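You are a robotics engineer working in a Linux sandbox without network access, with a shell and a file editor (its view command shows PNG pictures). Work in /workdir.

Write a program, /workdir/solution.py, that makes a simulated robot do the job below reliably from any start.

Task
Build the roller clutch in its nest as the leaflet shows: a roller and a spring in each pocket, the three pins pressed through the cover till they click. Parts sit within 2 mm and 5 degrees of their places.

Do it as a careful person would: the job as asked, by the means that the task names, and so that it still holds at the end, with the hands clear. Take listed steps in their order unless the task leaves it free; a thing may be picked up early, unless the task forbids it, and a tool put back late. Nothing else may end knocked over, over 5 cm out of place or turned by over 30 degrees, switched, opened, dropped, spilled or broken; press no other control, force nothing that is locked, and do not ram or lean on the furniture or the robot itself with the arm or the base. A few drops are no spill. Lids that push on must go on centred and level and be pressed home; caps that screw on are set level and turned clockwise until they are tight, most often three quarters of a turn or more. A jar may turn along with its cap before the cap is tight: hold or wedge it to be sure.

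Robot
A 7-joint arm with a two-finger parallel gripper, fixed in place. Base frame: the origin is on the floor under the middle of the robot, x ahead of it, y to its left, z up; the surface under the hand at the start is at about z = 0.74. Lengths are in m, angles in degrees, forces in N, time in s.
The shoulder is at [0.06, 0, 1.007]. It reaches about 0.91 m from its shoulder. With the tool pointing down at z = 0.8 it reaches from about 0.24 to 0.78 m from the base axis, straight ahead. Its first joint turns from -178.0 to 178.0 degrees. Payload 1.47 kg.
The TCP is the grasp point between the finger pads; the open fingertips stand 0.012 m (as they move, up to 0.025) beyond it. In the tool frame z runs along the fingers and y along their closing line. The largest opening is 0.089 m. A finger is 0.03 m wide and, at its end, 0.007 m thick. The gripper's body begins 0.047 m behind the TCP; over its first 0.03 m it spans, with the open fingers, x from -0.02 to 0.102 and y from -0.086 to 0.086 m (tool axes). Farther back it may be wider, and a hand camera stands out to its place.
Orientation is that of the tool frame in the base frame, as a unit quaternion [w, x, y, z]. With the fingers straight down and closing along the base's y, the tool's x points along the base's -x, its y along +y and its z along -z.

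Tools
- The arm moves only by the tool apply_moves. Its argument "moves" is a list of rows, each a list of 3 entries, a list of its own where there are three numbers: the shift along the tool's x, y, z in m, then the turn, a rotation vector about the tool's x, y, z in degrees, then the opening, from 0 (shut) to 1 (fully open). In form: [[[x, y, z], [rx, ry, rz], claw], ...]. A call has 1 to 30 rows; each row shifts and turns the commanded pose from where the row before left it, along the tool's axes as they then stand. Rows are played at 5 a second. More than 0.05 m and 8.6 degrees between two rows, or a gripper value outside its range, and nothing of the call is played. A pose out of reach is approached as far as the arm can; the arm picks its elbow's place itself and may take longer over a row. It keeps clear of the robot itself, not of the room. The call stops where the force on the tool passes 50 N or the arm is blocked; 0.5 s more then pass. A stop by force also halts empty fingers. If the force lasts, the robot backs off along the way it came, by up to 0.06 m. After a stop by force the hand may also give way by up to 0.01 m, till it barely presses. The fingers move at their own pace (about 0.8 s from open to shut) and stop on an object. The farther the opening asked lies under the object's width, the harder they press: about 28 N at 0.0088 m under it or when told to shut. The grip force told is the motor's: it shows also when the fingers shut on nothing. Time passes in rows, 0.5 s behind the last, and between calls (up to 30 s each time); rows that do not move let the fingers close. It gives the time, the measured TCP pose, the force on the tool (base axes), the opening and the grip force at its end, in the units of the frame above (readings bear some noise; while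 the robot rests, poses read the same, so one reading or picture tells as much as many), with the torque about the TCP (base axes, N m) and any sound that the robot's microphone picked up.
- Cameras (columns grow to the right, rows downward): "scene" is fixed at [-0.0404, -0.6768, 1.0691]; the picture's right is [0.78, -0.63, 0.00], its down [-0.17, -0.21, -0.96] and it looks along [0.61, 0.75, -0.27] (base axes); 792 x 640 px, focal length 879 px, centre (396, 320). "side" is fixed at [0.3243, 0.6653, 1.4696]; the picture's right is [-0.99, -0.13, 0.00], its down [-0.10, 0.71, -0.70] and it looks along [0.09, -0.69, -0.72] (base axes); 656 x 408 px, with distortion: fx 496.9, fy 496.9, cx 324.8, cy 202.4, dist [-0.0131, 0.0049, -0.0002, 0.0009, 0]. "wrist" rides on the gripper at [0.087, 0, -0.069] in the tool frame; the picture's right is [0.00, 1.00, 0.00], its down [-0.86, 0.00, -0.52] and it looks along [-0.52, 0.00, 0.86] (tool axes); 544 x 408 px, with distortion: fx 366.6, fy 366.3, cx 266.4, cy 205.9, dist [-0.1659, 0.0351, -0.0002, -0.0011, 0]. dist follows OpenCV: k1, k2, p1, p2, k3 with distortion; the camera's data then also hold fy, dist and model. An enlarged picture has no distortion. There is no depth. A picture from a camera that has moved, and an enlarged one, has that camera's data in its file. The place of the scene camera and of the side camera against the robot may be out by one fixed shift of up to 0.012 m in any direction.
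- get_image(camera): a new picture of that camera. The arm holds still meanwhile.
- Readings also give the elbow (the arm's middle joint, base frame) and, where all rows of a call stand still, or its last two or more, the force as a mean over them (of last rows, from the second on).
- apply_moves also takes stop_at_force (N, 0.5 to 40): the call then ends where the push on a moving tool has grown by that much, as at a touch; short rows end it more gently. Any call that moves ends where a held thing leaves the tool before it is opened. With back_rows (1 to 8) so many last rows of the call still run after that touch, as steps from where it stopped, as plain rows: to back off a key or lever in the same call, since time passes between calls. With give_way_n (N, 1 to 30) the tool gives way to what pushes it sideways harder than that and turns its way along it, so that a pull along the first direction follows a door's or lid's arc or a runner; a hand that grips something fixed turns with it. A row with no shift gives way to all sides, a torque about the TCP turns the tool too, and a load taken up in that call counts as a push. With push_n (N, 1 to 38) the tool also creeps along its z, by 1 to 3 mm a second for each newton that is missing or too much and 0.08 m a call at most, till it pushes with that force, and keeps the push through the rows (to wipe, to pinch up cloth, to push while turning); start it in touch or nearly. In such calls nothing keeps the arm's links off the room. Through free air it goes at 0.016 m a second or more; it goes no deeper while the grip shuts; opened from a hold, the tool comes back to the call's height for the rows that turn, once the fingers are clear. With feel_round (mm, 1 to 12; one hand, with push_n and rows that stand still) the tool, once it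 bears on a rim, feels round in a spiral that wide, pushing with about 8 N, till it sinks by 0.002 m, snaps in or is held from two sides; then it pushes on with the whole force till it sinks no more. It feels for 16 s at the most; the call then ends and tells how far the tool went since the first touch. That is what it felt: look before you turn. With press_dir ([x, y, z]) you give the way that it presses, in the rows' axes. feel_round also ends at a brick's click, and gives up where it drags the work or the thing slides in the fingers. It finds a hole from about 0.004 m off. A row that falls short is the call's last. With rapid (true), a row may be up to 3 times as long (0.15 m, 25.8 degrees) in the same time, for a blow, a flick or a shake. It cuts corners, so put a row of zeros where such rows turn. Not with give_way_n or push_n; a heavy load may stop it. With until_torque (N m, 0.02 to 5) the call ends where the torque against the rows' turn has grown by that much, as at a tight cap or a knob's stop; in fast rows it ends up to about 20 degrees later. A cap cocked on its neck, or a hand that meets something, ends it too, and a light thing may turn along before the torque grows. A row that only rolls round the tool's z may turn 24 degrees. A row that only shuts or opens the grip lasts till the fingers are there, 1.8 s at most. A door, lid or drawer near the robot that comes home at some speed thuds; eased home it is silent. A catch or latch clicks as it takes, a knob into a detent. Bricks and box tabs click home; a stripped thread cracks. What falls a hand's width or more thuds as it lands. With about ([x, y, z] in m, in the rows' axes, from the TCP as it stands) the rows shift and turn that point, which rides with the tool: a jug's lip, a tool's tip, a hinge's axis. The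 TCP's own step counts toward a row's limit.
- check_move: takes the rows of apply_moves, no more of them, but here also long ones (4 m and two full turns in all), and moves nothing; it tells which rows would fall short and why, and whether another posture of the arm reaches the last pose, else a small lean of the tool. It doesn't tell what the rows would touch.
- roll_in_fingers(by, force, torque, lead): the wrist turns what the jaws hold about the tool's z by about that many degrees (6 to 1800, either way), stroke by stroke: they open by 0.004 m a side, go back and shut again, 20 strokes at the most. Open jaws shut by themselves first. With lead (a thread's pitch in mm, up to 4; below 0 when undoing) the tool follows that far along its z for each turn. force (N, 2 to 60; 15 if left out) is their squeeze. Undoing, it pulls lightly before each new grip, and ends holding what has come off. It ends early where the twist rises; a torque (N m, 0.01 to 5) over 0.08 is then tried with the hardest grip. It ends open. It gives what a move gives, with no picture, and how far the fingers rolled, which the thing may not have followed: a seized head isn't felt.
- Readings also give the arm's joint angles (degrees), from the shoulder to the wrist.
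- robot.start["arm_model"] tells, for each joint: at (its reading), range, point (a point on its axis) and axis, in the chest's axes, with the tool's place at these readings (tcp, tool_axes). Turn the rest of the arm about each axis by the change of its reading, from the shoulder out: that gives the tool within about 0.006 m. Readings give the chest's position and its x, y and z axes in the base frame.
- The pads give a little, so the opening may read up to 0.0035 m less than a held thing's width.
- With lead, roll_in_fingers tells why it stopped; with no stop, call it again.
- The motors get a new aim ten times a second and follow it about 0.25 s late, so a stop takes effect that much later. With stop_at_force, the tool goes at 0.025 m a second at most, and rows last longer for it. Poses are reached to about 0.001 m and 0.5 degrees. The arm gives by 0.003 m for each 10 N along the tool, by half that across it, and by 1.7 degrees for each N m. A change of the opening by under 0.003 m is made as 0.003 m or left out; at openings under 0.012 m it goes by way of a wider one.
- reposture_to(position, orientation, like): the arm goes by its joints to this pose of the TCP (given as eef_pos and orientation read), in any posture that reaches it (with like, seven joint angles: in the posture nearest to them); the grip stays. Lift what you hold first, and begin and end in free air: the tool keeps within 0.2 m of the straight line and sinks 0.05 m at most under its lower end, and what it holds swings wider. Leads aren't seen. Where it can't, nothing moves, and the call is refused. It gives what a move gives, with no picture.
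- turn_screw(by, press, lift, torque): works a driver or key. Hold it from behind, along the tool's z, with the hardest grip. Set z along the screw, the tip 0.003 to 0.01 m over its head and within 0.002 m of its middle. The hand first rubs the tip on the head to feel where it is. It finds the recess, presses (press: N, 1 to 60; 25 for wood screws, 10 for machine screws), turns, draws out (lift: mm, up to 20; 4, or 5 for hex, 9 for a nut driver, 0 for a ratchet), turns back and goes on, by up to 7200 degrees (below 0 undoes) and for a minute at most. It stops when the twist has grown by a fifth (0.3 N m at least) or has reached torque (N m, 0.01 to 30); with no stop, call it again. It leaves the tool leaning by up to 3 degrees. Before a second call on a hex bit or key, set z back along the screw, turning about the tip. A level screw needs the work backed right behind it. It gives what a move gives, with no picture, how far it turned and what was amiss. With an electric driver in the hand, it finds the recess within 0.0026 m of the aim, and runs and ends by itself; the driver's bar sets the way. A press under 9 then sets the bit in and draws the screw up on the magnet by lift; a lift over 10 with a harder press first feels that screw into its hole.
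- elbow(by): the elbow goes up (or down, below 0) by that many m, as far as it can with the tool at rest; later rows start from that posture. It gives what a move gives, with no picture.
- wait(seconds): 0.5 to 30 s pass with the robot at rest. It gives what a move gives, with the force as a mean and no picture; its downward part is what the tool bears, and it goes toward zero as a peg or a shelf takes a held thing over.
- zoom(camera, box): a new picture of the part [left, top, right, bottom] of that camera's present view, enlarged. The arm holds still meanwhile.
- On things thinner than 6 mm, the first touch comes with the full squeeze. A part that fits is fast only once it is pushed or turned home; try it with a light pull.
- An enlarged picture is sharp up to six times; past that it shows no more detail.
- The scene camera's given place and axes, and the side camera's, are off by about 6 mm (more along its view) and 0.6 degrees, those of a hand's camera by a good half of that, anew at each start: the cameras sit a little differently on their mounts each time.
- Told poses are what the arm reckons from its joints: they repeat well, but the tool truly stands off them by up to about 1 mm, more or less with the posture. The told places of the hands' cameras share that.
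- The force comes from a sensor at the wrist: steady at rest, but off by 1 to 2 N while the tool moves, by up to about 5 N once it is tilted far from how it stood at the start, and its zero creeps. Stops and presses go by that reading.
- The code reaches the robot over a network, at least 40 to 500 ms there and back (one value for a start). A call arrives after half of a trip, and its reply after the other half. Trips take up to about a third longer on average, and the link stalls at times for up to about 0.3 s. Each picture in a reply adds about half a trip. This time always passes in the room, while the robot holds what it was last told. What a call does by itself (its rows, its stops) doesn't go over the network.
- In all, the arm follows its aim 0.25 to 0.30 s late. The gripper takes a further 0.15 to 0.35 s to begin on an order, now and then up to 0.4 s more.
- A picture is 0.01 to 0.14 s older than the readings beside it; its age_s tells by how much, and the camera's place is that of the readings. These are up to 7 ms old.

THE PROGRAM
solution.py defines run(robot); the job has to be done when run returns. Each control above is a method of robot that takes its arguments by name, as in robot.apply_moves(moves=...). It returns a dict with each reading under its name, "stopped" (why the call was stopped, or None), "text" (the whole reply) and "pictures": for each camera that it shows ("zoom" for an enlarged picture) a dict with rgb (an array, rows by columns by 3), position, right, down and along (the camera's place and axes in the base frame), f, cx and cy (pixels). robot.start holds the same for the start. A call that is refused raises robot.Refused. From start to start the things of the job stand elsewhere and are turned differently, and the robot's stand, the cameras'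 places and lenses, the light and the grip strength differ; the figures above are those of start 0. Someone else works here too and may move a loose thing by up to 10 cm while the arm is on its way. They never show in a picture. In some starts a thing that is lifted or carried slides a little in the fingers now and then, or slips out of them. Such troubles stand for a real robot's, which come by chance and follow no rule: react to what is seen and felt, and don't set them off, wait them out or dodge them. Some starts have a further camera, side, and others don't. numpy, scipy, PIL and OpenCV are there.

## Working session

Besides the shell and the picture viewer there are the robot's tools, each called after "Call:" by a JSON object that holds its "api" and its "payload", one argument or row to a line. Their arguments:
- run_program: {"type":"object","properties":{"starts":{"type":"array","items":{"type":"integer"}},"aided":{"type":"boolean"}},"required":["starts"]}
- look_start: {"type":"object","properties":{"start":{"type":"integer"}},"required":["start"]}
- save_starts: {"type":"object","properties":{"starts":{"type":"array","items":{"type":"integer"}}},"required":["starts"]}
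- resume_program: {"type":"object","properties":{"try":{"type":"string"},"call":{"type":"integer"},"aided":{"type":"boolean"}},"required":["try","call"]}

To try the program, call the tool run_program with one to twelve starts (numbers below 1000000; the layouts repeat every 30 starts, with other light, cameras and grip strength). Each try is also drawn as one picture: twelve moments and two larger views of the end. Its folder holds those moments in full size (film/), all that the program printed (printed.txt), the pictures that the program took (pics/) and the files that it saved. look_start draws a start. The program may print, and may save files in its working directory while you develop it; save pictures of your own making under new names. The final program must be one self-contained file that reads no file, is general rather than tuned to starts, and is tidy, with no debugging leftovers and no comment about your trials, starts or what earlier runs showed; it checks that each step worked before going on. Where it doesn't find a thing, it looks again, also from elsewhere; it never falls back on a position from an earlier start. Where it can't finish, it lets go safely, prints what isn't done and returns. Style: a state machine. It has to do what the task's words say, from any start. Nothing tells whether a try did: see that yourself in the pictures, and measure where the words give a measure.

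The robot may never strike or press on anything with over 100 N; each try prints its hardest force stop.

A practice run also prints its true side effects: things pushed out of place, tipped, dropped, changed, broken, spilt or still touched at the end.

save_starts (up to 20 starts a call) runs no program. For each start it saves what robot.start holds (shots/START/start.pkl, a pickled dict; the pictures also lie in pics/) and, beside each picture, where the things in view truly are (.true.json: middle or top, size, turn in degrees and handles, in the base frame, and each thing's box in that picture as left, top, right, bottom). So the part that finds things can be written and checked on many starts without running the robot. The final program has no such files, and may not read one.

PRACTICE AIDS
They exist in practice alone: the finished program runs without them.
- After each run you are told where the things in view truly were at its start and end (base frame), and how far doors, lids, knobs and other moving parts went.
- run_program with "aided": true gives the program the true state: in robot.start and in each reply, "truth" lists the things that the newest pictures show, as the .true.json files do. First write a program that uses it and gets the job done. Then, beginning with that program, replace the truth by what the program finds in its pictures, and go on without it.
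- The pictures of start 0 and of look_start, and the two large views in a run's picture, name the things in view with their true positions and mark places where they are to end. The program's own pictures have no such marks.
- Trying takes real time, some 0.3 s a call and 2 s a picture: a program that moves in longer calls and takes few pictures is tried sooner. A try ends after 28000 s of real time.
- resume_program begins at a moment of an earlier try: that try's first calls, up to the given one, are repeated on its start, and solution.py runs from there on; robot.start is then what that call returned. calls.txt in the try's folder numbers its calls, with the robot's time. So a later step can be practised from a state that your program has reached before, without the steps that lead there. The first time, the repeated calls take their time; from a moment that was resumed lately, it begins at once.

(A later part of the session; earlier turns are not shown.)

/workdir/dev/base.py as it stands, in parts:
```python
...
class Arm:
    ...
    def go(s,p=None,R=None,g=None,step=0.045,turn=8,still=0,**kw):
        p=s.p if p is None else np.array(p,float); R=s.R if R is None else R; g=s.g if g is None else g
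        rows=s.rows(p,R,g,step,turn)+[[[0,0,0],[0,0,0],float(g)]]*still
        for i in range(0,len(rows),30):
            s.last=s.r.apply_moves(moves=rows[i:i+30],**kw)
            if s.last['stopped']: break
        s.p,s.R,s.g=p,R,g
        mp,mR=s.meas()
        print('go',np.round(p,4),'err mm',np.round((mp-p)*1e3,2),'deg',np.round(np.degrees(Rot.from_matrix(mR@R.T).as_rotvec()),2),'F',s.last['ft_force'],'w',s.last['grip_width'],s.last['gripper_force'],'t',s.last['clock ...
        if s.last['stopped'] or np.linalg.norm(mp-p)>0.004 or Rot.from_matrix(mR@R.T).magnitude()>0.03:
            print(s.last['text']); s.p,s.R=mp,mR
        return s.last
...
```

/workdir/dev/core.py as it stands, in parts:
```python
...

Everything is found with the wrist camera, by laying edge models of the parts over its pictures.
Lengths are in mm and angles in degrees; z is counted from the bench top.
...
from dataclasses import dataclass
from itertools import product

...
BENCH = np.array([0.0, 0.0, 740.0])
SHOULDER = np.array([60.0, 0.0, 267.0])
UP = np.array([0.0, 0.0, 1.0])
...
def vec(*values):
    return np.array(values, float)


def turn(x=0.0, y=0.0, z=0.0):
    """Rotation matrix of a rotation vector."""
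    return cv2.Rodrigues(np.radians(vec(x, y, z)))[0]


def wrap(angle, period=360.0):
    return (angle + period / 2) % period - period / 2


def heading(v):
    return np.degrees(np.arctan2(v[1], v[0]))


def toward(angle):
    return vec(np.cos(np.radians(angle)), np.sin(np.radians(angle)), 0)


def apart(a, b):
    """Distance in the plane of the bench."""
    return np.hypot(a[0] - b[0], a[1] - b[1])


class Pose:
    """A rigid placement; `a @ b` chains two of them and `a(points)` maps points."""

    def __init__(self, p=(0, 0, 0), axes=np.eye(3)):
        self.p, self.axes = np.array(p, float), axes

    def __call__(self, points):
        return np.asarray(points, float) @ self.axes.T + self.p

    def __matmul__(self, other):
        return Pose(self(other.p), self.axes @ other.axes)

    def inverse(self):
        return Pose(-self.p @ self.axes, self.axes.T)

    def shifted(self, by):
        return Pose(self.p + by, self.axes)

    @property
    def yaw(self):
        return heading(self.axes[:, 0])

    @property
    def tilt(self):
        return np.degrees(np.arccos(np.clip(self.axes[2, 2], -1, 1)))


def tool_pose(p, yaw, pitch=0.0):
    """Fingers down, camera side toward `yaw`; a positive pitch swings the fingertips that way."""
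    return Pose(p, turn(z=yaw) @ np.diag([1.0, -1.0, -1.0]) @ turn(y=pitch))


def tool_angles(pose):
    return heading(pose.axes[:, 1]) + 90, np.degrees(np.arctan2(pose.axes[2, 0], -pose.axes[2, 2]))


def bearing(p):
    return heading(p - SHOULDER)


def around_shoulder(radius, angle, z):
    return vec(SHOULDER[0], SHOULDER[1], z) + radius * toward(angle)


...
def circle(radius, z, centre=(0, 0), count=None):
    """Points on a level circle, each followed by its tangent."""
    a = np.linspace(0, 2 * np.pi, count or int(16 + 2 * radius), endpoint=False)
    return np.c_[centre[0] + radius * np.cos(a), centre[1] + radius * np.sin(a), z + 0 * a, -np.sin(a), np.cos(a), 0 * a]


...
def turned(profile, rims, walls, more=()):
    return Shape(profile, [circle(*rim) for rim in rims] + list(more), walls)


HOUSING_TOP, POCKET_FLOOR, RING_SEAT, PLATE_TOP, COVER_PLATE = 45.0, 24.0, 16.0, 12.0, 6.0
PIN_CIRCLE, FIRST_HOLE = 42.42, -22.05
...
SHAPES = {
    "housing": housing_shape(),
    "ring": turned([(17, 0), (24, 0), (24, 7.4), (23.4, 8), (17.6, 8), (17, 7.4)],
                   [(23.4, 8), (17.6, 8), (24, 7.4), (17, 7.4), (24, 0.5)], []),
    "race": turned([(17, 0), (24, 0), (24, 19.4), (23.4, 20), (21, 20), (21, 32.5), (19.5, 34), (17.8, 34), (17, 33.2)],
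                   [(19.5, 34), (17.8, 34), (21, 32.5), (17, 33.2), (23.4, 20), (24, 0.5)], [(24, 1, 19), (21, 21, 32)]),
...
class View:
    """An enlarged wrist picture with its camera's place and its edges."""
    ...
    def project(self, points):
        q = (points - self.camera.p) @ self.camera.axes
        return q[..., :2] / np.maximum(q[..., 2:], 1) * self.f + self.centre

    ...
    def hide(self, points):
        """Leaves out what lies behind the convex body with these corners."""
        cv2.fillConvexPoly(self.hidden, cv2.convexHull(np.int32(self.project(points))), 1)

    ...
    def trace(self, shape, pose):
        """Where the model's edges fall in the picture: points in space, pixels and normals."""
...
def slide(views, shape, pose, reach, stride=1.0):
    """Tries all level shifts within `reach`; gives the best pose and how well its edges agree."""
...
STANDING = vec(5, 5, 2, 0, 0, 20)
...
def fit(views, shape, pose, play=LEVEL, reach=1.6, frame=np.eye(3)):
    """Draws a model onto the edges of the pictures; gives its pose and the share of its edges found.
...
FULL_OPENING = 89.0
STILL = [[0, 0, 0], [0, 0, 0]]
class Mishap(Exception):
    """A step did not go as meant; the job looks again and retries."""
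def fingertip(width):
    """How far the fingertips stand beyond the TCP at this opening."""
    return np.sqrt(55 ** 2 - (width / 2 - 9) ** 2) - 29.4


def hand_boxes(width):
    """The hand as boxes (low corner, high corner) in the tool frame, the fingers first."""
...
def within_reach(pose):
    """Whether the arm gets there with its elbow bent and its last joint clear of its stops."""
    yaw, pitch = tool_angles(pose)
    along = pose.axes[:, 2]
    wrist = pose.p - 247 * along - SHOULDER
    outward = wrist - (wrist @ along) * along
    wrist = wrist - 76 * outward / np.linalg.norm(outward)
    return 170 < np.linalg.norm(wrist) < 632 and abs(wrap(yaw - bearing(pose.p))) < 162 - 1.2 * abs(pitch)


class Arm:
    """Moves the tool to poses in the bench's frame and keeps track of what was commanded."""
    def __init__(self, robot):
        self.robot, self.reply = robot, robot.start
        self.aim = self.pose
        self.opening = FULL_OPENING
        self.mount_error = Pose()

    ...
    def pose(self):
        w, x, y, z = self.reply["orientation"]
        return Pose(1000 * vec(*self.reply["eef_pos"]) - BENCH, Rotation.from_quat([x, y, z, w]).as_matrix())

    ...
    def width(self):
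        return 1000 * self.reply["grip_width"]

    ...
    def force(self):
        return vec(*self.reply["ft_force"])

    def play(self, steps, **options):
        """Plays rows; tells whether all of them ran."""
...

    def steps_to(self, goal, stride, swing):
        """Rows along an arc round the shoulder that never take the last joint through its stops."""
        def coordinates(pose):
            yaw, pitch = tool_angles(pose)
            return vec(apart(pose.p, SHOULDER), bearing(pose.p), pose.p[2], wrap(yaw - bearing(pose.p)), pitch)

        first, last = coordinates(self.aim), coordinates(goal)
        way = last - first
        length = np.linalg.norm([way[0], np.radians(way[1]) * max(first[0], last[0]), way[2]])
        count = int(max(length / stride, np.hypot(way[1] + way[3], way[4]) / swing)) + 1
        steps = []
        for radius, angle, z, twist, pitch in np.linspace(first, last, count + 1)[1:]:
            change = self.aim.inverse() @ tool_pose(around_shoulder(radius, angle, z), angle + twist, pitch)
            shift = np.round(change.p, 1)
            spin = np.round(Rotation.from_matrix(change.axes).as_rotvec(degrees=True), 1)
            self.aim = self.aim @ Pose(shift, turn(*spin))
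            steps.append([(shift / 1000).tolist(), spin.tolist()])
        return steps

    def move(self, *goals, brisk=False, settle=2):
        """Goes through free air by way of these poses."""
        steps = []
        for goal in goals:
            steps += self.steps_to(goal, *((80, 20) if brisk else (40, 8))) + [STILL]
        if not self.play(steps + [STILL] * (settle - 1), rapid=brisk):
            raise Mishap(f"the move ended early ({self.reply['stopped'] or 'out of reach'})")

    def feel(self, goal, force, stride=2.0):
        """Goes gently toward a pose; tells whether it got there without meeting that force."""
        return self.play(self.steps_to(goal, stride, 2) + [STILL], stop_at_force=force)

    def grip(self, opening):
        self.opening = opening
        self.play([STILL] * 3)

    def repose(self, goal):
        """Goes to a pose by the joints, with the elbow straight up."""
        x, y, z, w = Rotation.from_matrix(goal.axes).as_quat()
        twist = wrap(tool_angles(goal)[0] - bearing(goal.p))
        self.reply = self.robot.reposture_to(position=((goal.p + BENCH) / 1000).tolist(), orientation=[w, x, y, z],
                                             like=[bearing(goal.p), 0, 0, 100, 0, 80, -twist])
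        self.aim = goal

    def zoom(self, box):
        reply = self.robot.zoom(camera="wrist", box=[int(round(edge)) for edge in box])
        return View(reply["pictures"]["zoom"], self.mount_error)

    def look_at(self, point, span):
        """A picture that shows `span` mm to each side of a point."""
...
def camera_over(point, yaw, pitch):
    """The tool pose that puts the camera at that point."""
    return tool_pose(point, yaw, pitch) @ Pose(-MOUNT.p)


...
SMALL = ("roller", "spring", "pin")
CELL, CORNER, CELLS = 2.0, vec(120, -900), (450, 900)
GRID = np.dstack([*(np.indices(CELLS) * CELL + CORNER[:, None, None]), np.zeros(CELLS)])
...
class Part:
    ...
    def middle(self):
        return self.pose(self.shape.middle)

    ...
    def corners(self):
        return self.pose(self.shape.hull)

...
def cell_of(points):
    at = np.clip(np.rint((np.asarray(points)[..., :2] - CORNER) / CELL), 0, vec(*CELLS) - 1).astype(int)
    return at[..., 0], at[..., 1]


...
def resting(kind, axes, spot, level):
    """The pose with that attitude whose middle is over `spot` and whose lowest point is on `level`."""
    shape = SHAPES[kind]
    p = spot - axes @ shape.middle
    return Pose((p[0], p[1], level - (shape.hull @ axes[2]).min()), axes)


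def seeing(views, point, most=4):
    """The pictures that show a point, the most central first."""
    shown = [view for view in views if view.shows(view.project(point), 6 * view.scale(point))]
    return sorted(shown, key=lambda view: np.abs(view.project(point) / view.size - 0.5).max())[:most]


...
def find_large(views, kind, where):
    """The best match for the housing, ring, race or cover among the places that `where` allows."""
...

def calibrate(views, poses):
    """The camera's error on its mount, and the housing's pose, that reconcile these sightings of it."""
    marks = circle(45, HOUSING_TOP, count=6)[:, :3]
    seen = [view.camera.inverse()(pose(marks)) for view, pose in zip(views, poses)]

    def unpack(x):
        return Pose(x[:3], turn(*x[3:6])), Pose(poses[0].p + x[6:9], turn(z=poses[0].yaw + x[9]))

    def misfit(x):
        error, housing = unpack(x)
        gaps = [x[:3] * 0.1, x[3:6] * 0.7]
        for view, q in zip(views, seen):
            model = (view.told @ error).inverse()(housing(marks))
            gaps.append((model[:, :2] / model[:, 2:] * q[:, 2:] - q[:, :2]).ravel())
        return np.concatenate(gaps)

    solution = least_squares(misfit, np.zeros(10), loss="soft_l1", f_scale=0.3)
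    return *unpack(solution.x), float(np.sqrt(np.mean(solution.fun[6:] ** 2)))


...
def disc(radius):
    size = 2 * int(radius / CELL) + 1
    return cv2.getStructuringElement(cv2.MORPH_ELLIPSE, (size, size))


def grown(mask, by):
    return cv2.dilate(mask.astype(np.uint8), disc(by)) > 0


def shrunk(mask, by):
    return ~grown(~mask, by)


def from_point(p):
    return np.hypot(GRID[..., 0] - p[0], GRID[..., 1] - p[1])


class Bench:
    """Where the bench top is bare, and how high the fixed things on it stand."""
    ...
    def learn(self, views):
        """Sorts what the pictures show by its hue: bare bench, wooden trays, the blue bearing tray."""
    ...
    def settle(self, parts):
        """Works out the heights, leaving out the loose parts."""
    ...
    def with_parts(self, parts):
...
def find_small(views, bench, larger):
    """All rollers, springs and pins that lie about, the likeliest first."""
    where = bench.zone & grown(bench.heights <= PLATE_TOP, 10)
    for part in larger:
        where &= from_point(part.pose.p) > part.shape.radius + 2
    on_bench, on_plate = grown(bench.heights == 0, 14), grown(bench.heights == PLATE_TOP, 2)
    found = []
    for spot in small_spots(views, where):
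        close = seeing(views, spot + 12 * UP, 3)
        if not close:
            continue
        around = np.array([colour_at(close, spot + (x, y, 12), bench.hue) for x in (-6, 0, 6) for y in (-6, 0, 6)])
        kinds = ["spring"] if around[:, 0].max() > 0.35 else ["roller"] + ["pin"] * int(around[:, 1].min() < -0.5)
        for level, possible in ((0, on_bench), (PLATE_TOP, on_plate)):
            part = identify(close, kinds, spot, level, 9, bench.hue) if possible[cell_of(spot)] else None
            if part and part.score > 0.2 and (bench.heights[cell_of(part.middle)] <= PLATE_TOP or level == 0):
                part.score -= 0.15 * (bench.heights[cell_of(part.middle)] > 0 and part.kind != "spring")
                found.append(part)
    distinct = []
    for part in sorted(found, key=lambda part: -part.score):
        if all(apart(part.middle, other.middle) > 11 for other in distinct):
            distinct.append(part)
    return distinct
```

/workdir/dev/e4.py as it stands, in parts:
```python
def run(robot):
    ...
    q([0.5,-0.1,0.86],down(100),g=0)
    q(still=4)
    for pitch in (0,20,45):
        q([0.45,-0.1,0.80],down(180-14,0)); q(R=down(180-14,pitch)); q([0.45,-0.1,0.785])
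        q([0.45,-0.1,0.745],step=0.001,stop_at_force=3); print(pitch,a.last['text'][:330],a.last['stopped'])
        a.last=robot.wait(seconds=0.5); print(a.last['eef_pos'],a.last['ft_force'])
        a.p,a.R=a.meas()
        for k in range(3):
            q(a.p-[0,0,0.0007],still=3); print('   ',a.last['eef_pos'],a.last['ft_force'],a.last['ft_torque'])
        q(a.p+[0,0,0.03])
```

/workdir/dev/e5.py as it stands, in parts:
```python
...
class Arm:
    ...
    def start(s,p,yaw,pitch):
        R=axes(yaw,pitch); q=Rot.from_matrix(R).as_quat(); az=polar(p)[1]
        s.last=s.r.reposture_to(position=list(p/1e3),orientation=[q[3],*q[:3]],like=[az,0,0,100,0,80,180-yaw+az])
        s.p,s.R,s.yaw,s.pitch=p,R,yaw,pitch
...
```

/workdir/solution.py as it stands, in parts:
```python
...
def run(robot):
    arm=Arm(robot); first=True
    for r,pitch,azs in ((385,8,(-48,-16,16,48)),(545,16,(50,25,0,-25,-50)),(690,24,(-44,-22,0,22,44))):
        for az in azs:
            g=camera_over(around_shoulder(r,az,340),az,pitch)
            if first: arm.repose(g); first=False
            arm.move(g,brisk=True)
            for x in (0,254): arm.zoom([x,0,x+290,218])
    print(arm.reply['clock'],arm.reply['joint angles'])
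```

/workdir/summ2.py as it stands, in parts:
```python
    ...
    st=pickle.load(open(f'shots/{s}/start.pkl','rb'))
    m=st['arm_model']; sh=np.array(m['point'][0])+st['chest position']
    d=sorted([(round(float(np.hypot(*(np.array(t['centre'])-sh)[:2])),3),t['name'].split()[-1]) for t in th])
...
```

View /workdir/pics/a.png

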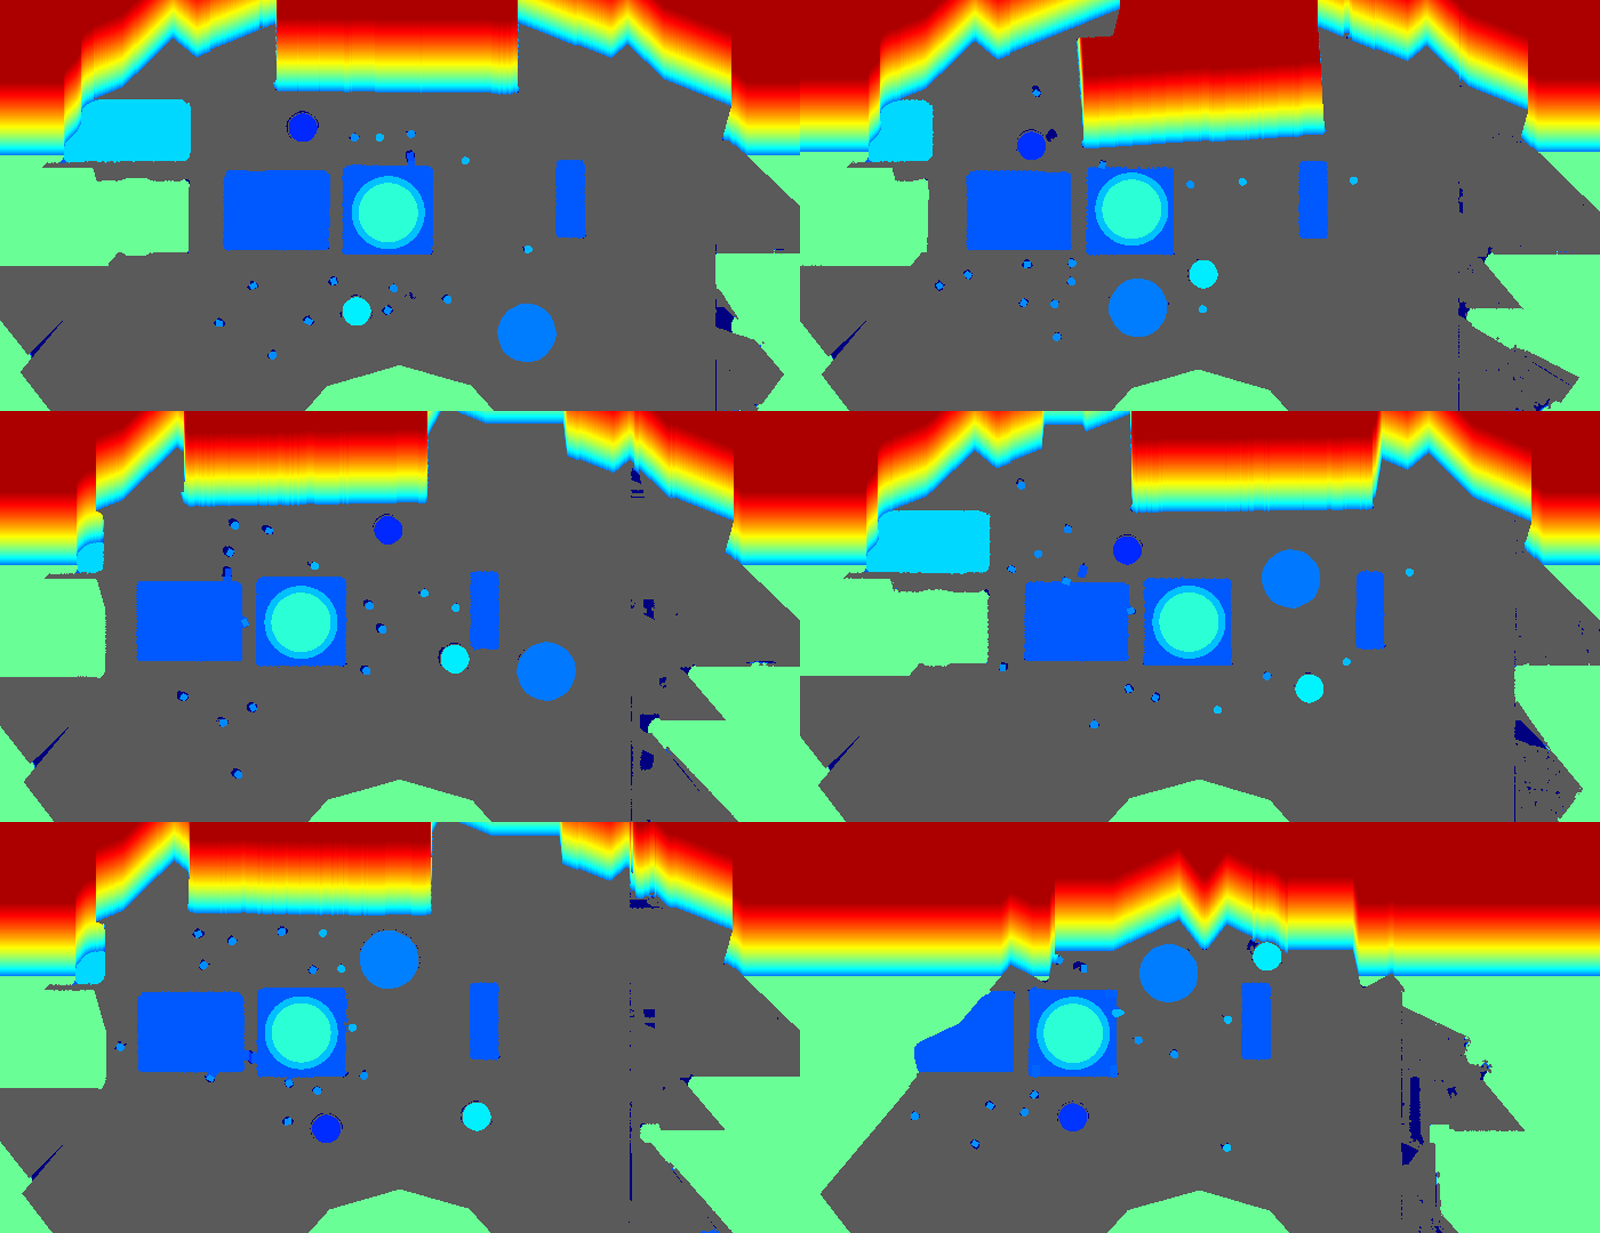

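```bash
cd /workdir && python3 - <<'E'
def sub(f,a,b):
    s=open(f).read(); assert a in s,(f,a); open(f,'w').write(s.replace(a,b))
f='src/f_map.py'
sub(f,"""        where &= from_point(part.pose.p) > part.shape.radius + 2
""","""        where &= from_point(part.pose.p) > part.shape.radius + 2
        for view in views:
            view.hide(part.pose(part.shape.hull * (1.03, 1.03, 1)))
    low = shrunk(bench.heights <= PLATE_TOP, 4)
""")
sub(f,"part.score > 0.2 and (bench.heights[cell_of(part.middle)] <= PLATE_TOP or level == 0):","part.score > 0.2 and low[cell_of(part.middle)]:")
f='src/d_arm.py'
s=open(f).read()
i=s.index("    def repose"); j=s.index("    def zoom")
s=s[:i]+'''    def raise_elbow(self):
        """Brings the elbow back up where it has drifted sideways, which uses up the last joint's range."""
        elbow = 1000 * vec(*self.reply["elbow"]) - BENCH - SHOULDER
        if abs(elbow @ toward(bearing(self.aim.p) + 90)) > 110:
            self.reply = self.robot.elbow(by=0.3)
            self.aim = self.pose

'''+s[j:]
open(f,'w').write(s)
sub(f,"""        return View(reply["pictures"]["zoom"], self.mount_error)
""","""        view = View(reply["pictures"]["zoom"], self.mount_error)
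        for box in hand_boxes(self.width)[:6]:
            view.hide(view.tool(list(product(*zip(*box)))))
        return view
""")
sub(f,"""        self.opening = FULL_OPENING
""","""        self.twist = -robot.start["joint angles"][6]
        self.opening = FULL_OPENING
""")
sub(f,"""        way = last - first
""","""        first[3], self.twist = self.twist + wrap(first[3] - self.twist), last[3]
        way = last - first
""")
sub(f,"""                self.aim = self.pose
                return False""","""                self.aim, self.twist = self.pose, -self.reply["joint angles"][6]
                return False""")
sub(f,"< 162 - 1.2 * abs(pitch)","< 130 - abs(pitch)")
sub(f,"return heading(pose.axes[:, 1]) + 90, np.degrees","return heading(pose.axes[:, 1]) + 90, np.degrees") if 0 else None
E
cat > src/g_plan.py <<'E'
# ---------------------------------------------------------------- choosing grasps

@dataclass
class Hold:
    """How a kind of part is held for fitting it."""
    width: float      # between the pads
    band: tuple       # the heights on the part that the pads can bear on
    tips: tuple       # heights of the fingertips above the part's foot, the best first
    offset: float     # of the part from the middle of the pads, to keep them off the race or the hub


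HOLDS = {
    "ring": Hold(48.0, (0, 8), (2.5,), 0),
    "race": Hold(42.0, (20, 33), (22.5,), 0),
    "cover": Hold(56.6, (6, 17), (8.0,), 0),
    "roller": Hold(12.0, (0, 19), (11.0, 13.5), 7.5),
    "spring": Hold(8.7, (0, 19), (11.0, 13.5), 7.5),
    "pin": Hold(12.0, (16, 25), (18.0,), 5),
}
STEEPEST, SHALLOWEST = 63.0, -27.0


@dataclass
class Grasp:
    """`purpose` is "fit" (into the clutch), "shift" (to a free spot) or "erect" (stand it up on one)."""
    purpose: str
    p: np.ndarray
    yaw: float
    pitch: float
    width: float
    cost: float
    final_pitch: float = 0.0
    opening: float = 0.0

    @property
    def tool(self):
        return tool_pose(self.p, self.yaw, self.pitch)


@lru_cache(maxsize=64)
def hand_points(width):
    """Points all over the hand, close together at the fingertips."""
    clouds = []
    for index, (low, high) in enumerate(hand_boxes(width)):
        spacing = (3, 3.5, 8) if index < 4 else (9, 12, 30)
        ticks = [np.linspace(a, b, int((b - a) / step) + 2) for a, b, step in zip(low, high, spacing)]
        clouds.append(np.array(list(product(*ticks))))
    return np.vstack(clouds)


class Obstacles:
    """The map's heights with the loose parts on it, for telling how much room a pose leaves."""
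    MARGINS = ((8, 0.0), (4, 0.4), (2, 1.0), (0, 2.5))

    def __init__(self, bench, parts):
        heights = bench.with_parts(parts)
        self.heights = {margin: cv2.dilate(heights, disc(margin)) for margin in (0, 2, 4, 8, 20)}

    def depth(self, points, margin):
        """How deep each point is in the obstacles once they are widened by a margin."""
        return self.heights[margin][cell_of(points)] - points[..., 2]

    def crowding(self, points):
        """0 with room all round, up to 2.5 for a near miss, and 6 or more for an overlap."""
        for margin, cost in self.MARGINS:
            depth = self.depth(points, margin)
            if depth.max() < -0.7:
                return cost
        return 6 + np.minimum(depth[depth > -0.7] + 1, 10).sum() / 20


def fitting_grasps(part, side):
    """Upright grasps; `side` tells whether the part is to sit on the camera's side of the pads' middle."""
    hold = HOLDS[part.kind]
    yaws = part.pose.yaw + vec(0, 180) if part.kind == "spring" else np.arange(0, 360, 10.0)
    for yaw, (rank, tips) in product(yaws, enumerate(hold.tips)):
        p = part.pose.p - side * hold.offset * toward(yaw)
        p[2] = part.corners[:, 2].min() + tips + fingertip(hold.width)
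        yield Grasp("fit", p, yaw, 0.0, hold.width, 0.5 * rank)


def pad_grasps(purpose, point, yaw, pitch, width, cost, floor):
    """Grasps with `point` at various places on the pads that keep the fingertips above `floor`."""
    axes, slope = tool_pose(point, yaw, pitch).axes, np.radians(pitch)
    for across, back in product((0, -4, -7, -10, -11.5, -13, 4, 7, 10, 11.5, 13), (2, 3.5, 5, 7)):
        if point[2] - back * np.cos(slope) - 15 * abs(np.sin(slope)) - across * np.sin(slope) > floor:
            bite = min(back, 15 - abs(across), 5)
            p = point - axes @ (across, 0, fingertip(width) - back)
            yield Grasp(purpose, p, yaw, pitch, width, cost + 0.25 * (5 - bite) + 0.01 * abs(across), pitch)


def width_along(part, yaw):
    if part.kind == "spring" or abs(part.pose.axes[:, 2] @ toward(yaw + 90)) > 0.7:
        return float(np.ptp(part.corners @ toward(yaw + 90)))
    return HOLDS[part.kind].width


def shifting_grasps(part):
    """Grasps, leaning outward if need be, for taking a part elsewhere just as it stands or lies."""
    hold, level = HOLDS[part.kind], part.corners[:, 2].min()
    if part.upright:
        point, floor = part.middle + (part.shape.height / 2 - 3.5) * UP, level + (hold.band[0] if part.kind != "pin" else 0) + 1.2
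        yaws = part.pose.yaw + np.arange(0, 360, 90.0) if part.kind == "spring" else np.arange(0, 360, 15.0)
    else:
        point, floor = part.pose((0, 0, np.mean(hold.band))), level + 1.2
        yaws = heading(part.pose.axes[:, 2]) + np.arange(0, 360, 90.0 if part.pose.tilt > 75 else 180.0)
    for yaw, pitch in product(yaws, (0, 10, 20, 30, 40, 50)):
        if pitch == 0 or abs(wrap(yaw - bearing(point))) < 60:
            yield from pad_grasps("shift", point, yaw, pitch, width_along(part, yaw), 3.2 + 0.02 * pitch, floor)


def erecting_grasps(part):
    """Grasps at the upper end of a part that lies or leans, from which a swing of the wrist stands it up."""
    poses = [part.pose]
    if part.kind == "roller":
        poses.append(part.pose @ Pose((0, 0, part.shape.height), turn(y=180)))
    for pose in poses:
        point = pose((0, 0, part.shape.height - (4.5 if part.kind == "pin" else 3.0)))
        for yaw, swing in ((heading(pose.axes[:, 2]) + 180, -pose.tilt), (heading(pose.axes[:, 2]), pose.tilt)):
            width = width_along(part, yaw)
            for pitch in np.arange(SHALLOWEST, STEEPEST + 1, 9.0):
                if not SHALLOWEST - 4 <= pitch + swing <= STEEPEST:
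                    continue
                cost = 0.5 + 0.01 * max(abs(pitch), abs(pitch + swing))
                for grasp in pad_grasps("erect", point, yaw, pitch, width, cost, part.corners[:, 2].min() + 0.9):
                    tips = grasp.tool([(x, 0, fingertip(width)) for x in (-15, 15)])
                    if pose.inverse()(tips)[:, 2].min() > 0:
                        grasp.final_pitch = pitch + swing
                        yield grasp


def best_grasp(part, side, obstacles, shunned, liked_yaw):
    """The cheapest grasp within reach; ones like those in `shunned` have failed before."""
    grasps = list(shifting_grasps(part))
    grasps += fitting_grasps(part, side) if part.upright else erecting_grasps(part)
    for grasp in grasps:
        grasp.cost += abs(wrap(grasp.yaw - bearing(grasp.p))) / 300 + min(abs(wrap(grasp.yaw - liked_yaw)), 40) / 200
        grasp.cost += 4 * sum(apart(grasp.p, old.p) < 40 and abs(wrap(grasp.yaw - old.yaw)) < 25
                              and grasp.purpose == old.purpose for old in shunned)
    best, least = None, 16.0
    for grasp in sorted(grasps, key=lambda grasp: grasp.cost):
        if grasp.cost >= least:
            break
        if not within_reach(grasp.tool) or not within_reach(grasp.tool.shifted(60 * UP)):
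            continue
        for spare, extra in ((10, 0), (5, 0.5)):
            opening = max(round(grasp.width) + spare, 14)
            lift = grasp.tool.axes[:, 2] * (fingertip(grasp.width) - fingertip(opening))
            cost = grasp.cost + extra + obstacles.crowding(grasp.tool(hand_points(opening)) + lift)
            if cost < least:
                best, least, grasp.opening = grasp, cost, opening
    return best


def free_spot(part, grasp, bench, obstacles):
    """The tool pose for setting a held part down where the next grasp has room."""
    held = grasp.tool.inverse() @ part.pose
    room = ndimage.distance_transform_edt(obstacles.heights[0] == 0) * CELL - part.shape.radius
    radius = from_point(SHOULDER)
    usable = (room > 35) & (radius > 340) & (radius < 620) & (np.abs(GRID[..., 1] - bench.housing.p[1]) < 400)
    cost = np.where(usable & (GRID[..., 0] > 300), from_point(part.middle) - 4 * np.minimum(room, 60), np.inf)[::8, ::8]
    stays_lying = grasp.purpose == "shift" and not part.upright
    for index in np.argsort(cost, axis=None)[:np.isfinite(cost).sum()]:
        spot = GRID[::8, ::8].reshape(-1, 3)[index]
        for twist in (0, -30, 30, -60, 60, -90, 90, -120, 120):
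            tool = tool_pose(spot, bearing(spot) + twist, grasp.final_pitch)
            placed = Part(part.kind, resting(part.kind, tool.axes @ held.axes, spot, 0))
            tool = placed.pose @ held.inverse()
            if not (within_reach(tool) and within_reach(tool.shifted(90 * UP))):
                continue
            if obstacles.crowding(tool(hand_points(round(grasp.width) + 8)) + 2 * UP) > 0:
                continue
            if not stays_lying or any(within_reach(next_one.tool) and abs(wrap(next_one.yaw - bearing(spot))) < 50
                                      and obstacles.crowding(next_one.tool(hand_points(22)) + UP) == 0
                                      for next_one in erecting_grasps(placed)):
                return tool
    raise Mishap("there is no free spot on the bench")


E
cat > src/h_job.py <<'E'
# ---------------------------------------------------------------- the job

@dataclass(eq=False)
class Seat:
    """A place in the clutch, in the housing's frame; `outward` is the heading away from its axis."""
    kind: str
    pose: Pose
    rim: float
    outward: float = 0.0
    filled: bool = False


def leaflet_seats():
    """The seats in the order of the leaflet's steps."""
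    seats = [Seat("ring", Pose((0, 0, RING_SEAT)), HOUSING_TOP), Seat("race", Pose((0, 0, POCKET_FLOOR)), HOUSING_TOP)]
    for kind, place in (("roller", (30.5, -0.1, POCKET_FLOOR)), ("spring", (30.9, 11.0, POCKET_FLOOR))):
        seats += [Seat(kind, Pose(axes=turn(z=angle)) @ Pose(place), HOUSING_TOP, angle) for angle in range(0, 360, 60)]
    seats.append(Seat("cover", Pose((0, 0, HOUSING_TOP), turn(z=FIRST_HOLE)), POCKET_FLOOR + SHAPES["race"].height))
    for angle in FIRST_HOLE + vec(0, 120, 240):
        foot = PIN_CIRCLE * toward(angle) + (HOUSING_TOP + COVER_PLATE - 16) * UP
        seats.append(Seat("pin", Pose(foot), HOUSING_TOP + COVER_PLATE, angle))
    return seats


class Job:
    """A state machine: each state is a method that returns the next one, or None at the end."""
    MOST_MISHAPS, MOST_SEARCHES, LOOKING_OPENING = 30, 4, 26

    def __init__(self, robot):
        self.arm = Arm(robot)
        self.seats = leaflet_seats()
        self.housing = self.bench = None
        self.parts, self.shunned = [], []
        self.seat = self.part = self.grasp = self.held = None
        self.mishaps = self.searches = self.surveys = 0

    def run(self):
        state = self.find_housing
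        while state:
            try:
                state = state()
            except (Mishap, self.arm.robot.Refused) as trouble:
                self.mishaps += 1
                print(f"{state.__name__}: {trouble}")
                if self.mishaps > self.MOST_MISHAPS + 2:
                    break
                state = self.recover
        missing = [seat.kind for seat in self.seats if not seat.filled]
        print("Not done: " + ", ".join(missing) if missing else "The clutch is built.")

    # -- helpers

    def built(self):
        return [Part(seat.kind, self.housing @ seat.pose) for seat in self.seats if seat.filled]

    def obstacles(self):
        return Obstacles(self.bench, [part for part in self.parts if part is not self.part and part.score > 0.28] + self.built())

    def hand_cloud(self):
        """Points on the hand and on what it holds, in the tool frame."""
        points = hand_points(round(self.arm.width))
        return np.vstack([points, self.held(self.part.shape.hull)]) if self.held else points

    def above(self, pose, gap, obstacles):
        """That pose, raised as far as needed to keep the hand and its load `gap` above everything."""
        return pose.shifted(max(obstacles.depth(pose(self.hand_cloud()), 8).max() + gap, 0) * UP)

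    def travel(self, goal, settle=2):
        """Goes up, across and down to a pose, clear of everything on the map."""
        arm, obstacles, cloud = self.arm, self.obstacles(), self.hand_cloud()
        way = arm.way_to(goal, 25, 10)
        needs = [pose.p[2] + max(obstacles.depth(pose(cloud), 20).max() + 14, 50 - pose(cloud)[:, 2].min())
                 for pose in [arm.aim] + way]
        ends = [pose.shifted(max(max(needs) - pose.p[2], 0) * UP) for pose in (arm.aim, goal)]
        arm.move(*ends, goal, brisk=not self.held, settle=settle)

    def sight_housing(self, view, play):
        """The housing's pose in one picture, and how well it matches."""
        for part in self.built():
            if part.kind in ("race", "pin"):
                view.hide(part.corners[part.corners[:, 2] > self.housing.p[2] + HOUSING_TOP])
        if self.held:
            view.hide((view.tool @ self.held)(self.part.shape.hull * (1.05, 1.05, 1.05)))
        if any(part.kind == "cover" for part in self.built()):
            shape, within = SHAPES["cover"], self.seats[-4].pose
        else:
            shape, within = SHAPES["housing"], Pose()
        pose, score = fit([view], shape, slide([view], shape, self.housing @ within, 3, 0.6)[0], play, 1.0)
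        return pose @ within.inverse(), score

    def look_down(self, yaw, pitch=0.0, height=135.0):
        """A picture of the whole housing from above, with the tool so turned."""
        top = self.housing((0, 0, HOUSING_TOP))
        pose = camera_over(top + height * (UP + np.tan(np.radians(19 - pitch)) * toward(yaw)), yaw, pitch)
        if self.bench:
            self.travel(self.above(pose, 10, self.obstacles()))
        else:
            self.arm.move(pose, brisk=True)
        return self.arm.look_at(top, 58)

    def sweep(self, radius, pitch, angles):
        """Pictures of strips of the bench from high up."""
        views = []
        for angle in angles:
            self.arm.move(camera_over(around_shoulder(radius, angle, 340), angle, pitch), brisk=True)
            views += [self.arm.zoom([left, 0, left + 290, 218]) for left in (0, 254)]
        return views

    def rise(self, height):
        if self.arm.aim.p[2] < height:
            self.arm.play(self.arm.steps_to(self.arm.aim.shifted((height - self.arm.aim.p[2]) * UP), 30, 8))

    def fitting_turn(self, seat, held=None):
        """The tool's yaw at a seat that twists the wrist least, and the side of the pads for the part."""
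        straight = bearing(self.housing.p)
        if seat.kind in SMALL:
            outward = self.housing.yaw + seat.outward
            return (outward, -1) if abs(wrap(outward - straight)) < 80 else (outward + 180, 1)
        if seat.kind == "cover" and held:
            error = (self.housing @ seat.pose).yaw - (tool_pose(UP, straight) @ held).yaw
            return straight + wrap(error, 120), 0
        return straight, 0

    # -- states

    def find_housing(self):
        self.arm.opening = self.LOOKING_OPENING
        for radius, angle in product((545, 470, 620), (0, 20, -20)):
            views = self.sweep(radius, 16, [angle]) + [self.arm.zoom([127, 0, 417, 218])]
            found = find_large(views, "housing", GRID[..., 0] < 690)
            if found and found.score > 0.3 and seeing(views, found.pose((0, 0, HOUSING_TOP)), margin=35):
                self.housing = found.pose
                return self.calibrate
        print("The housing is nowhere to be seen.")
        return None

    def calibrate(self):
        """Finds how the camera sits on the hand by looking at the housing from all sides."""
        views, poses, shape = [], [], SHAPES["housing"]
        for twist, pitch, height in ((0, 0, 170), (-110, 0, 170), (-70, 30, 150), (0, 30, 150), (70, 30, 150),
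                                     (110, 0, 170), (45, 0, 135), (-45, 0, 135)):
            view = self.look_down(bearing(self.housing.p) + twist, pitch, height)
            slid = [slide([view], shape, self.housing @ Pose(axes=turn(z=angle)).shifted(z * UP), 9)
                    for angle, z in product((-2, 0, 2), (-4, 0, 4))]
            pose = max(slid, key=lambda trial: trial[1])[0]
            pose, score = fit([view], shape, fit([view], shape, pose, STANDING, 2.5)[0], STANDING, 1.0)
            if score > 0.3:
                views.append(view)
                poses.append(pose)
                self.housing = pose
        if len(views) < 5:
            raise Mishap("the housing is not clearly seen")
        self.arm.mount_error, self.housing, _ = calibrate(views, poses)
        return self.survey

    def survey(self):
        """Maps the bench and all loose parts; each survey looks from other places than the last."""
        self.rise(240)
        self.surveys += 1
        stagger, views = (0, 35, -30)[self.surveys % 3 - 1], []
        for (radius, pitch), way in zip(((385, 8), (545, 16), (690, 24)), (1, -1, 1)):
            radius += stagger
            ends = np.degrees(np.arcsin(np.clip((self.housing.p[1] + vec(-310, 310) + stagger) / radius, -0.8, 0.8)))
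            count = int(np.radians(ends[1] - ends[0]) * radius / 240) + 2
            views += self.sweep(radius, pitch, np.linspace(*ends, count)[::way])
            self.arm.raise_elbow()
        self.bench = self.bench or Bench(self.housing, views)
        self.bench.learn(views)
        larger = []
        for kind in (seat.kind for seat in self.seats if seat.kind not in SMALL and not seat.filled):
            where = grown(shrunk(self.bench.bare, 8), SHAPES[kind].radius + 22) & (from_point(self.housing.p) > 70)
            found = find_large(views, kind, where & self.bench.zone)
            if found and found.score > 0.33:
                larger.append(found)
        self.bench.settle(larger)
        self.parts = larger + find_small(views, self.bench, larger)
        return self.choose

    def choose(self):
        """Picks the next seat in the leaflet's order and the likeliest part for it."""
        self.seat = next((seat for seat in self.seats if not seat.filled), None)
        if self.seat is None:
            return self.finish
        self.part = max((part for part in self.parts if part.kind == self.seat.kind), key=lambda part: part.score, default=None)
        if self.part:
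            return self.approach
        self.searches += 1
        if self.searches > self.MOST_SEARCHES:
            print(f"No {self.seat.kind} can be found.")
            return self.finish
        return self.survey

    def inspect(self, yaw, pitch):
        """Measures the chosen part in two close pictures, the tool turned as it will be for the grasp."""
        part, views = self.part, []
        small = part.kind in SMALL
        height = 135 if small else 165
        for slant in (8, 28) if small else (16, 24):
            eye = part.middle + height * (np.cos(np.radians(slant - pitch)) * UP + np.sin(np.radians(slant - pitch)) * toward(yaw))
            pose = self.above(camera_over(eye, yaw, pitch), 10, Obstacles(self.bench, self.parts + self.built()))
            while not within_reach(pose) and apart(pose.p, SHOULDER) > 500:
                pose = pose.shifted(-5 * toward(bearing(pose.p)))
            self.travel(pose)
            views.append(self.arm.look_at(part.middle, part.shape.radius + 14))
        level = max(part.corners[:, 2].min(), 0) if part.corners[:, 2].min() > 6 else 0
        found = identify(views, [part.kind], part.middle, level, 6, self.bench.hue)
        return found if found and found.score > 0.36 else None

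    def approach(self):
        """Looks closely at the part and settles on a grasp."""
        arm, side = self.arm, self.fitting_turn(self.seat)[1]
        arm.opening = self.LOOKING_OPENING
        arm.raise_elbow()
        grasp = best_grasp(self.part, side, self.obstacles(), self.shunned, bearing(self.part.middle))
        for _ in range(3):
            yaw, pitch = (grasp.yaw, grasp.pitch) if grasp else (bearing(self.part.middle), 30)
            found = self.inspect(yaw, pitch)
            if found is None:
                print(f"The {self.part.kind} is not where it was seen.")
                self.parts.remove(self.part)
                return self.survey if self.part.score > 0.4 else self.choose
            self.part.pose, self.part.score = found.pose, 1.0
            grasp = best_grasp(self.part, side, self.obstacles(), self.shunned, yaw)
            if grasp is None:
                raise Mishap(f"the {self.part.kind} cannot be grasped where it is")
            if abs(wrap(grasp.yaw - yaw)) < 12 and abs(grasp.pitch - pitch) < 12:
                break
        self.grasp = grasp
        return self.pick

    def pick(self):
        arm, grasp, part = self.arm, self.grasp, self.part
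        arm.opening = grasp.opening
        over = grasp.tool.shifted((part.corners[:, 2].max() + 4 - grasp.tool(hand_points(grasp.opening))[:, 2].min()) * UP)
        self.travel(over)
        if not arm.feel(grasp.tool.shifted(arm.lag), 4) and arm.pose.p[2] > grasp.p[2] + 1.5:
            self.shunned.append(grasp)
            raise Mishap(f"the fingers met something on their way down to the {part.kind}")
        self.held = arm.pose.inverse() @ part.pose
        self.held.p[1] -= self.held(part.shape.middle)[1] * part.upright
        arm.grip(0)
        if not grasp.width - 3.5 < arm.width < grasp.width + 2:
            self.held = None
            raise Mishap(f"the fingers closed to {arm.width:.1f} mm, not on the {part.kind}")
        return self.carry if grasp.purpose == "fit" else self.set_down

    def set_down(self):
        """Takes the held part to a free spot, and stands it up there if it was grasped for that."""
        goal = free_spot(self.part, self.grasp, self.bench, self.obstacles())
        self.travel(goal.shifted(10 * UP))
        self.arm.feel(goal.shifted(-1.5 * UP), 2.0, 1.0)
        self.part.pose = self.arm.pose @ self.held
        self.let_go()
        return self.approach

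    def let_go(self):
        self.arm.grip(max(self.arm.width + 7, 16))
        self.held = None
        self.arm.move(self.arm.aim.shifted(25 * UP), settle=1)

    def tool_at(self, housing, yaw, foot):
        """The upright tool pose that has the held part over its seat with its foot at that height."""
        tool = tool_pose((0, 0, 0), yaw)
        target = housing((*self.seat.pose.p[:2], foot))
        return tool.shifted(target - (tool @ self.held).p)

    def carry(self):
        """Brings the part over its seat, and measures the housing and the part in the fingers there."""
        arm, seat = self.arm, self.seat
        yaw = self.fitting_turn(seat, self.held)[0]
        if seat.kind not in SMALL:
            self.local, score = self.sight_housing(self.look_down(yaw, 0, 190), STANDING)
        self.travel(self.tool_at(self.housing, yaw, seat.rim + 16))
        if seat.kind in SMALL:
            self.local, score = self.sight_housing(arm.look_at(self.housing((0, 0, HOUSING_TOP)), 52), STANDING)
        if score < 0.3:
            raise Mishap("the housing is not clearly seen")
        view = arm.look_at((arm.pose @ self.held)(self.part.shape.middle), self.part.shape.radius + 8)
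        self.seen_held = self.sight_held(view)
        return self.insert

    def sight_held(self, view):
        expected = view.tool @ self.held
        pose = slide([view], self.part.shape, expected, 4, 0.5)[0]
        return fit([view], self.part.shape, pose, vec(3, 1, 0, 0, 10, 10), 1.0, view.tool.axes)

    def insert(self):
        arm, seat, part = self.arm, self.seat, self.part
        yaw = self.fitting_turn(seat, self.held)[0]
        tips = fingertip(arm.width) - self.held.p[2]
        floor = HOUSING_TOP + COVER_PLATE * (seat.kind == "pin")
        foot = max(seat.pose.p[2] - 1.0, floor + 0.7 + tips)
        arm.move(self.tool_at(self.local, yaw, seat.rim + 4))
        arm.feel(self.tool_at(self.local, yaw, foot).shifted(arm.lag * (1, 1, 0)), 6, 1.5)
        self.reached = (arm.pose @ self.held).p[2] - self.local.p[2]
        if self.reached > seat.rim - 3:
            arm.play(arm.steps_to(self.tool_at(self.local, yaw, foot), 50, 8)[:0] + [STILL] * 5, push_n=9, feel_round=3)
            arm.aim = arm.pose
            self.reached = (arm.pose @ self.held).p[2] - self.local.p[2]
        if seat.kind == "pin":
            arm.feel(tool_pose((*arm.aim.p[:2], self.tool_at(self.local, yaw, foot).p[2] - 8), yaw), 30, 1.0)
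        self.let_go()
        self.parts.remove(part)
        return self.check

    def check(self):
        self.seat.filled = True
        view = self.look_down(tool_angles(self.arm.aim)[0])
        self.sight_housing(view, STANDING)
        self.searches = 0
        return self.choose

    def recover(self):
        """Lets go of what is still held, gets clear and looks at everything afresh."""
        self.arm.grip(self.LOOKING_OPENING + self.arm.width)
        self.held = None
        self.rise(240)
        self.arm.opening = self.LOOKING_OPENING
        if self.mishaps > self.MOST_MISHAPS:
            return None
        return self.survey if self.bench else self.find_housing

    def finish(self):
        self.rise(220)
        return None


def run(robot):
    Job(robot).run()
E
python3 - <<'E'
def sub(f,a,b):
    s=open(f).read(); assert a in s,(f,a); open(f,'w').write(s.replace(a,b))
sub('src/a_head.py',"from itertools","from functools import lru_cache\nfrom itertools")
sub('src/e_find.py',"def seeing(views, point, most=4):","def seeing(views, point, most=4, margin=6):")
sub('src/e_find.py',"view.project(point), 6 * view.scale","view.project(point), margin * view.scale")
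f='src/d_arm.py'
s=open(f).read()
i=s.index("    def steps_to"); j=s.index("    def move")
s=s[:i]+'''    def way_to(self, goal, stride, swing):
        """Poses along an arc round the shoulder that never take the last joint through its stops."""
        def coordinates(pose):
            yaw, pitch = tool_angles(pose)
            return vec(apart(pose.p, SHOULDER), bearing(pose.p), pose.p[2], wrap(yaw - bearing(pose.p)), pitch)

        first, last = coordinates(self.aim), coordinates(goal)
        first[3] = self.twist + wrap(first[3] - self.twist)
        way = last - first
        length = np.linalg.norm([way[0], np.radians(way[1]) * max(first[0], last[0]), way[2]])
        count = int(max(length / stride, np.hypot(way[1] + way[3], way[4]) / swing)) + 1
        return [tool_pose(around_shoulder(radius, angle, z), angle + twist, pitch)
                for radius, angle, z, twist, pitch in np.linspace(first, last, count + 1)[1:]]

    def steps_to(self, goal, stride, swing):
        """The rows to a pose, rounded as the robot rounds them."""
        steps = []
        for pose in self.way_to(goal, stride, swing):
            change = self.aim.inverse() @ pose
            shift = np.round(change.p, 1)
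            spin = np.round(Rotation.from_matrix(change.axes).as_rotvec(degrees=True), 1)
            self.aim = self.aim @ Pose(shift, turn(*spin))
            steps.append([(shift / 1000).tolist(), spin.tolist()])
        self.twist = wrap(tool_angles(goal)[0] - bearing(goal.p))
        return steps

'''+s[j:]
s=s.replace('''    @property
    def force(self):''','''    @property
    def lag(self):
        """By how much the tool has settled short of its aim."""
        return np.clip(self.aim.p - self.pose.p, -1, 1)

    @property
    def force(self):''')
s=s.replace('''            steps += self.steps_to(goal, *((80, 20) if brisk else (40, 8))) + [STILL]
        if not self.play(steps + [STILL] * (settle - 1), rapid=brisk):''','''            if np.linalg.norm(goal.p - self.aim.p) > 0.2 or np.abs(goal.axes - self.aim.axes).max() > 0.003:
                steps += self.steps_to(goal, *((80, 20) if brisk else (40, 8))) + [STILL]
        if not self.play(steps + [STILL] * (settle - 1), rapid=brisk):''')
open(f,'w').write(s)
E
cat > dev/dbg.py <<'E'


# ================= development logging
import time as _t, os as _os
np.set_printoptions(precision=2,suppress=True,linewidth=200)
_LOG=open('log.txt','w'); _N=[0]; _J=[None]
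def _p(*a): print(*a,file=_LOG,flush=True)
def _draw(v,shape,pose,name):
    im=v.rgb[...,::-1].copy()
    for u in v.trace(shape,pose)[1]: cv2.circle(im,tuple(np.int32(u*16)),13,(0,0,255),-1,cv2.LINE_AA,4)
    cv2.imwrite(f'o{_N[0]:04d}_{name}.jpg',im)
class _R:
    def __init__(s,r): s.r=r; s.start=r.start; s.Refused=r.Refused
    def __getattr__(s,k):
        def f(**kw):
            o=getattr(s.r,k)(**kw); _N[0]+=1
            if k!='zoom' and _J[0] is not None:
                a=_J[0].arm; p=1000*vec(*o['eef_pos'])-BENCH
                opt={x:y for x,y in kw.items() if x!='moves'}
                extra=[x for x in o if x not in ('stopped','text','clock','eef_pos','orientation','ft_force','ft_torque','grip_width','gripper_force','joint angles','elbow','chest position','chest axes','pictures','truth')]
                _p(f"   #{_N[0]} t{o['clock']} {k} n{len(kw.get('moves',[]))} {opt} p{p} e{p-a.aim.p} w{o['grip_width']*1e3:.1f} F{o['ft_force']} J{np.int32(o['joint angles']).tolist()}",o['stopped'] or '',{x:o[x] for x in extra} or '')
                if 'push_n' in kw or 'reach' in o['text']: _p('      ',o['text'][:500].replace('\n',' | '))
            return o
        return f
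def _wrap(cls,name,after):
    g=getattr(cls,name)
    def f(*a,**k):
        r=g(*a,**k); after(r,*a,**k); return r
    f.__name__=name; setattr(cls,name,f)
def _state(name):
    g=getattr(Job,name)
    def f(s):
        _p(f"{name} #{_N[0]} {s.seat.kind if s.seat else ''}{s.seats.index(s.seat) if s.seat else ''}")
        try: return g(s)
        except Exception as e: _p('!!',name,repr(e)); raise
    f.__name__=name; setattr(Job,name,f)
def _d(p): return f'{p.kind} {p.middle} y{p.pose.yaw:.1f} t{p.pose.tilt:.0f} s{p.score:.2f}'
_wrap(Job,'survey',lambda r,s:_p('  parts',' | '.join(_d(p) for p in s.parts if p.score>0.25)))
_wrap(Job,'approach',lambda r,s:_p('  grasp',s.grasp) if r==s.pick else 0)
def _sh(r,s,v,play):
    d=s.housing.inverse()@r[0]; _p(f'  housing d{r[0].p-s.housing.p} yaw{d.yaw:.2f} s{r[1]:.2f}')
    cov=s.seats[-4].filled; _draw(v,SHAPES['cover' if cov else 'housing'],r[0]@s.seats[-4].pose if cov else r[0],'housing')
_wrap(Job,'sight_housing',_sh)
def _hd(r,s,v):
    h=v.tool.inverse()@r[0]; e=s.held
    _p(f'  held exp{e.p} dfoot{h.p-e.p} dmid{h(s.part.shape.middle)-e(s.part.shape.middle)} rot{Rotation.from_matrix(h.axes@e.axes.T).as_rotvec(degrees=True)} s{r[1]:.2f}'); _draw(v,s.part.shape,r[0],'held')
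_wrap(Job,'sight_held',_hd)
_wrap(Job,'insert',lambda r,s:_p('  reached',s.reached))
_id=identify
def identify(views,kinds,spot,level,reach,hue=None):
    r=_id(views,kinds,spot,level,reach,hue)
    if reach==6:
        _p('  inspect',_d(r) if r else None,'foot',r.corners[:,2].min().round(2) if r else '','moved',r.middle-spot if r else '')
        if r:
            for i,v in enumerate(views): _draw(v,r.shape,r.pose,f'part{i}')
    return r
_cal=calibrate
def calibrate(v,p):
    r=_cal(v,p); _p('  calib',len(v),r[0].p,Rotation.from_matrix(r[0].axes).as_rotvec(degrees=True),r[1].p,r[1].yaw,r[2]); return r
for _n in ('find_housing','calibrate','survey','approach','pick','set_down','carry','insert','check','recover','finish'): _state(_n)
def run(robot):
    j=Job(_R(robot)); _J[0]=j; j.MOST_MISHAPS=6; j.run()
E
cat > build.sh <<'E'
#!/bin/sh
cd /workdir; cat src/[a-h]_*.py > dev/core.py
if [ "$1" = final ]; then cp dev/core.py solution.py; else cat dev/core.py dev/dbg.py > solution.py; fi
python3 -m py_compile solution.py
E
chmod +x build.sh; ./build.sh; python3 - <<'E'
import sys; sys.path.insert(0,'/workdir/dev')
from core import *
t=tool_pose((1,2,3),40,20); print(tool_angles(t))
E
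```

```text
(np.float64(39.99999999999999), np.float64(20.0))
```

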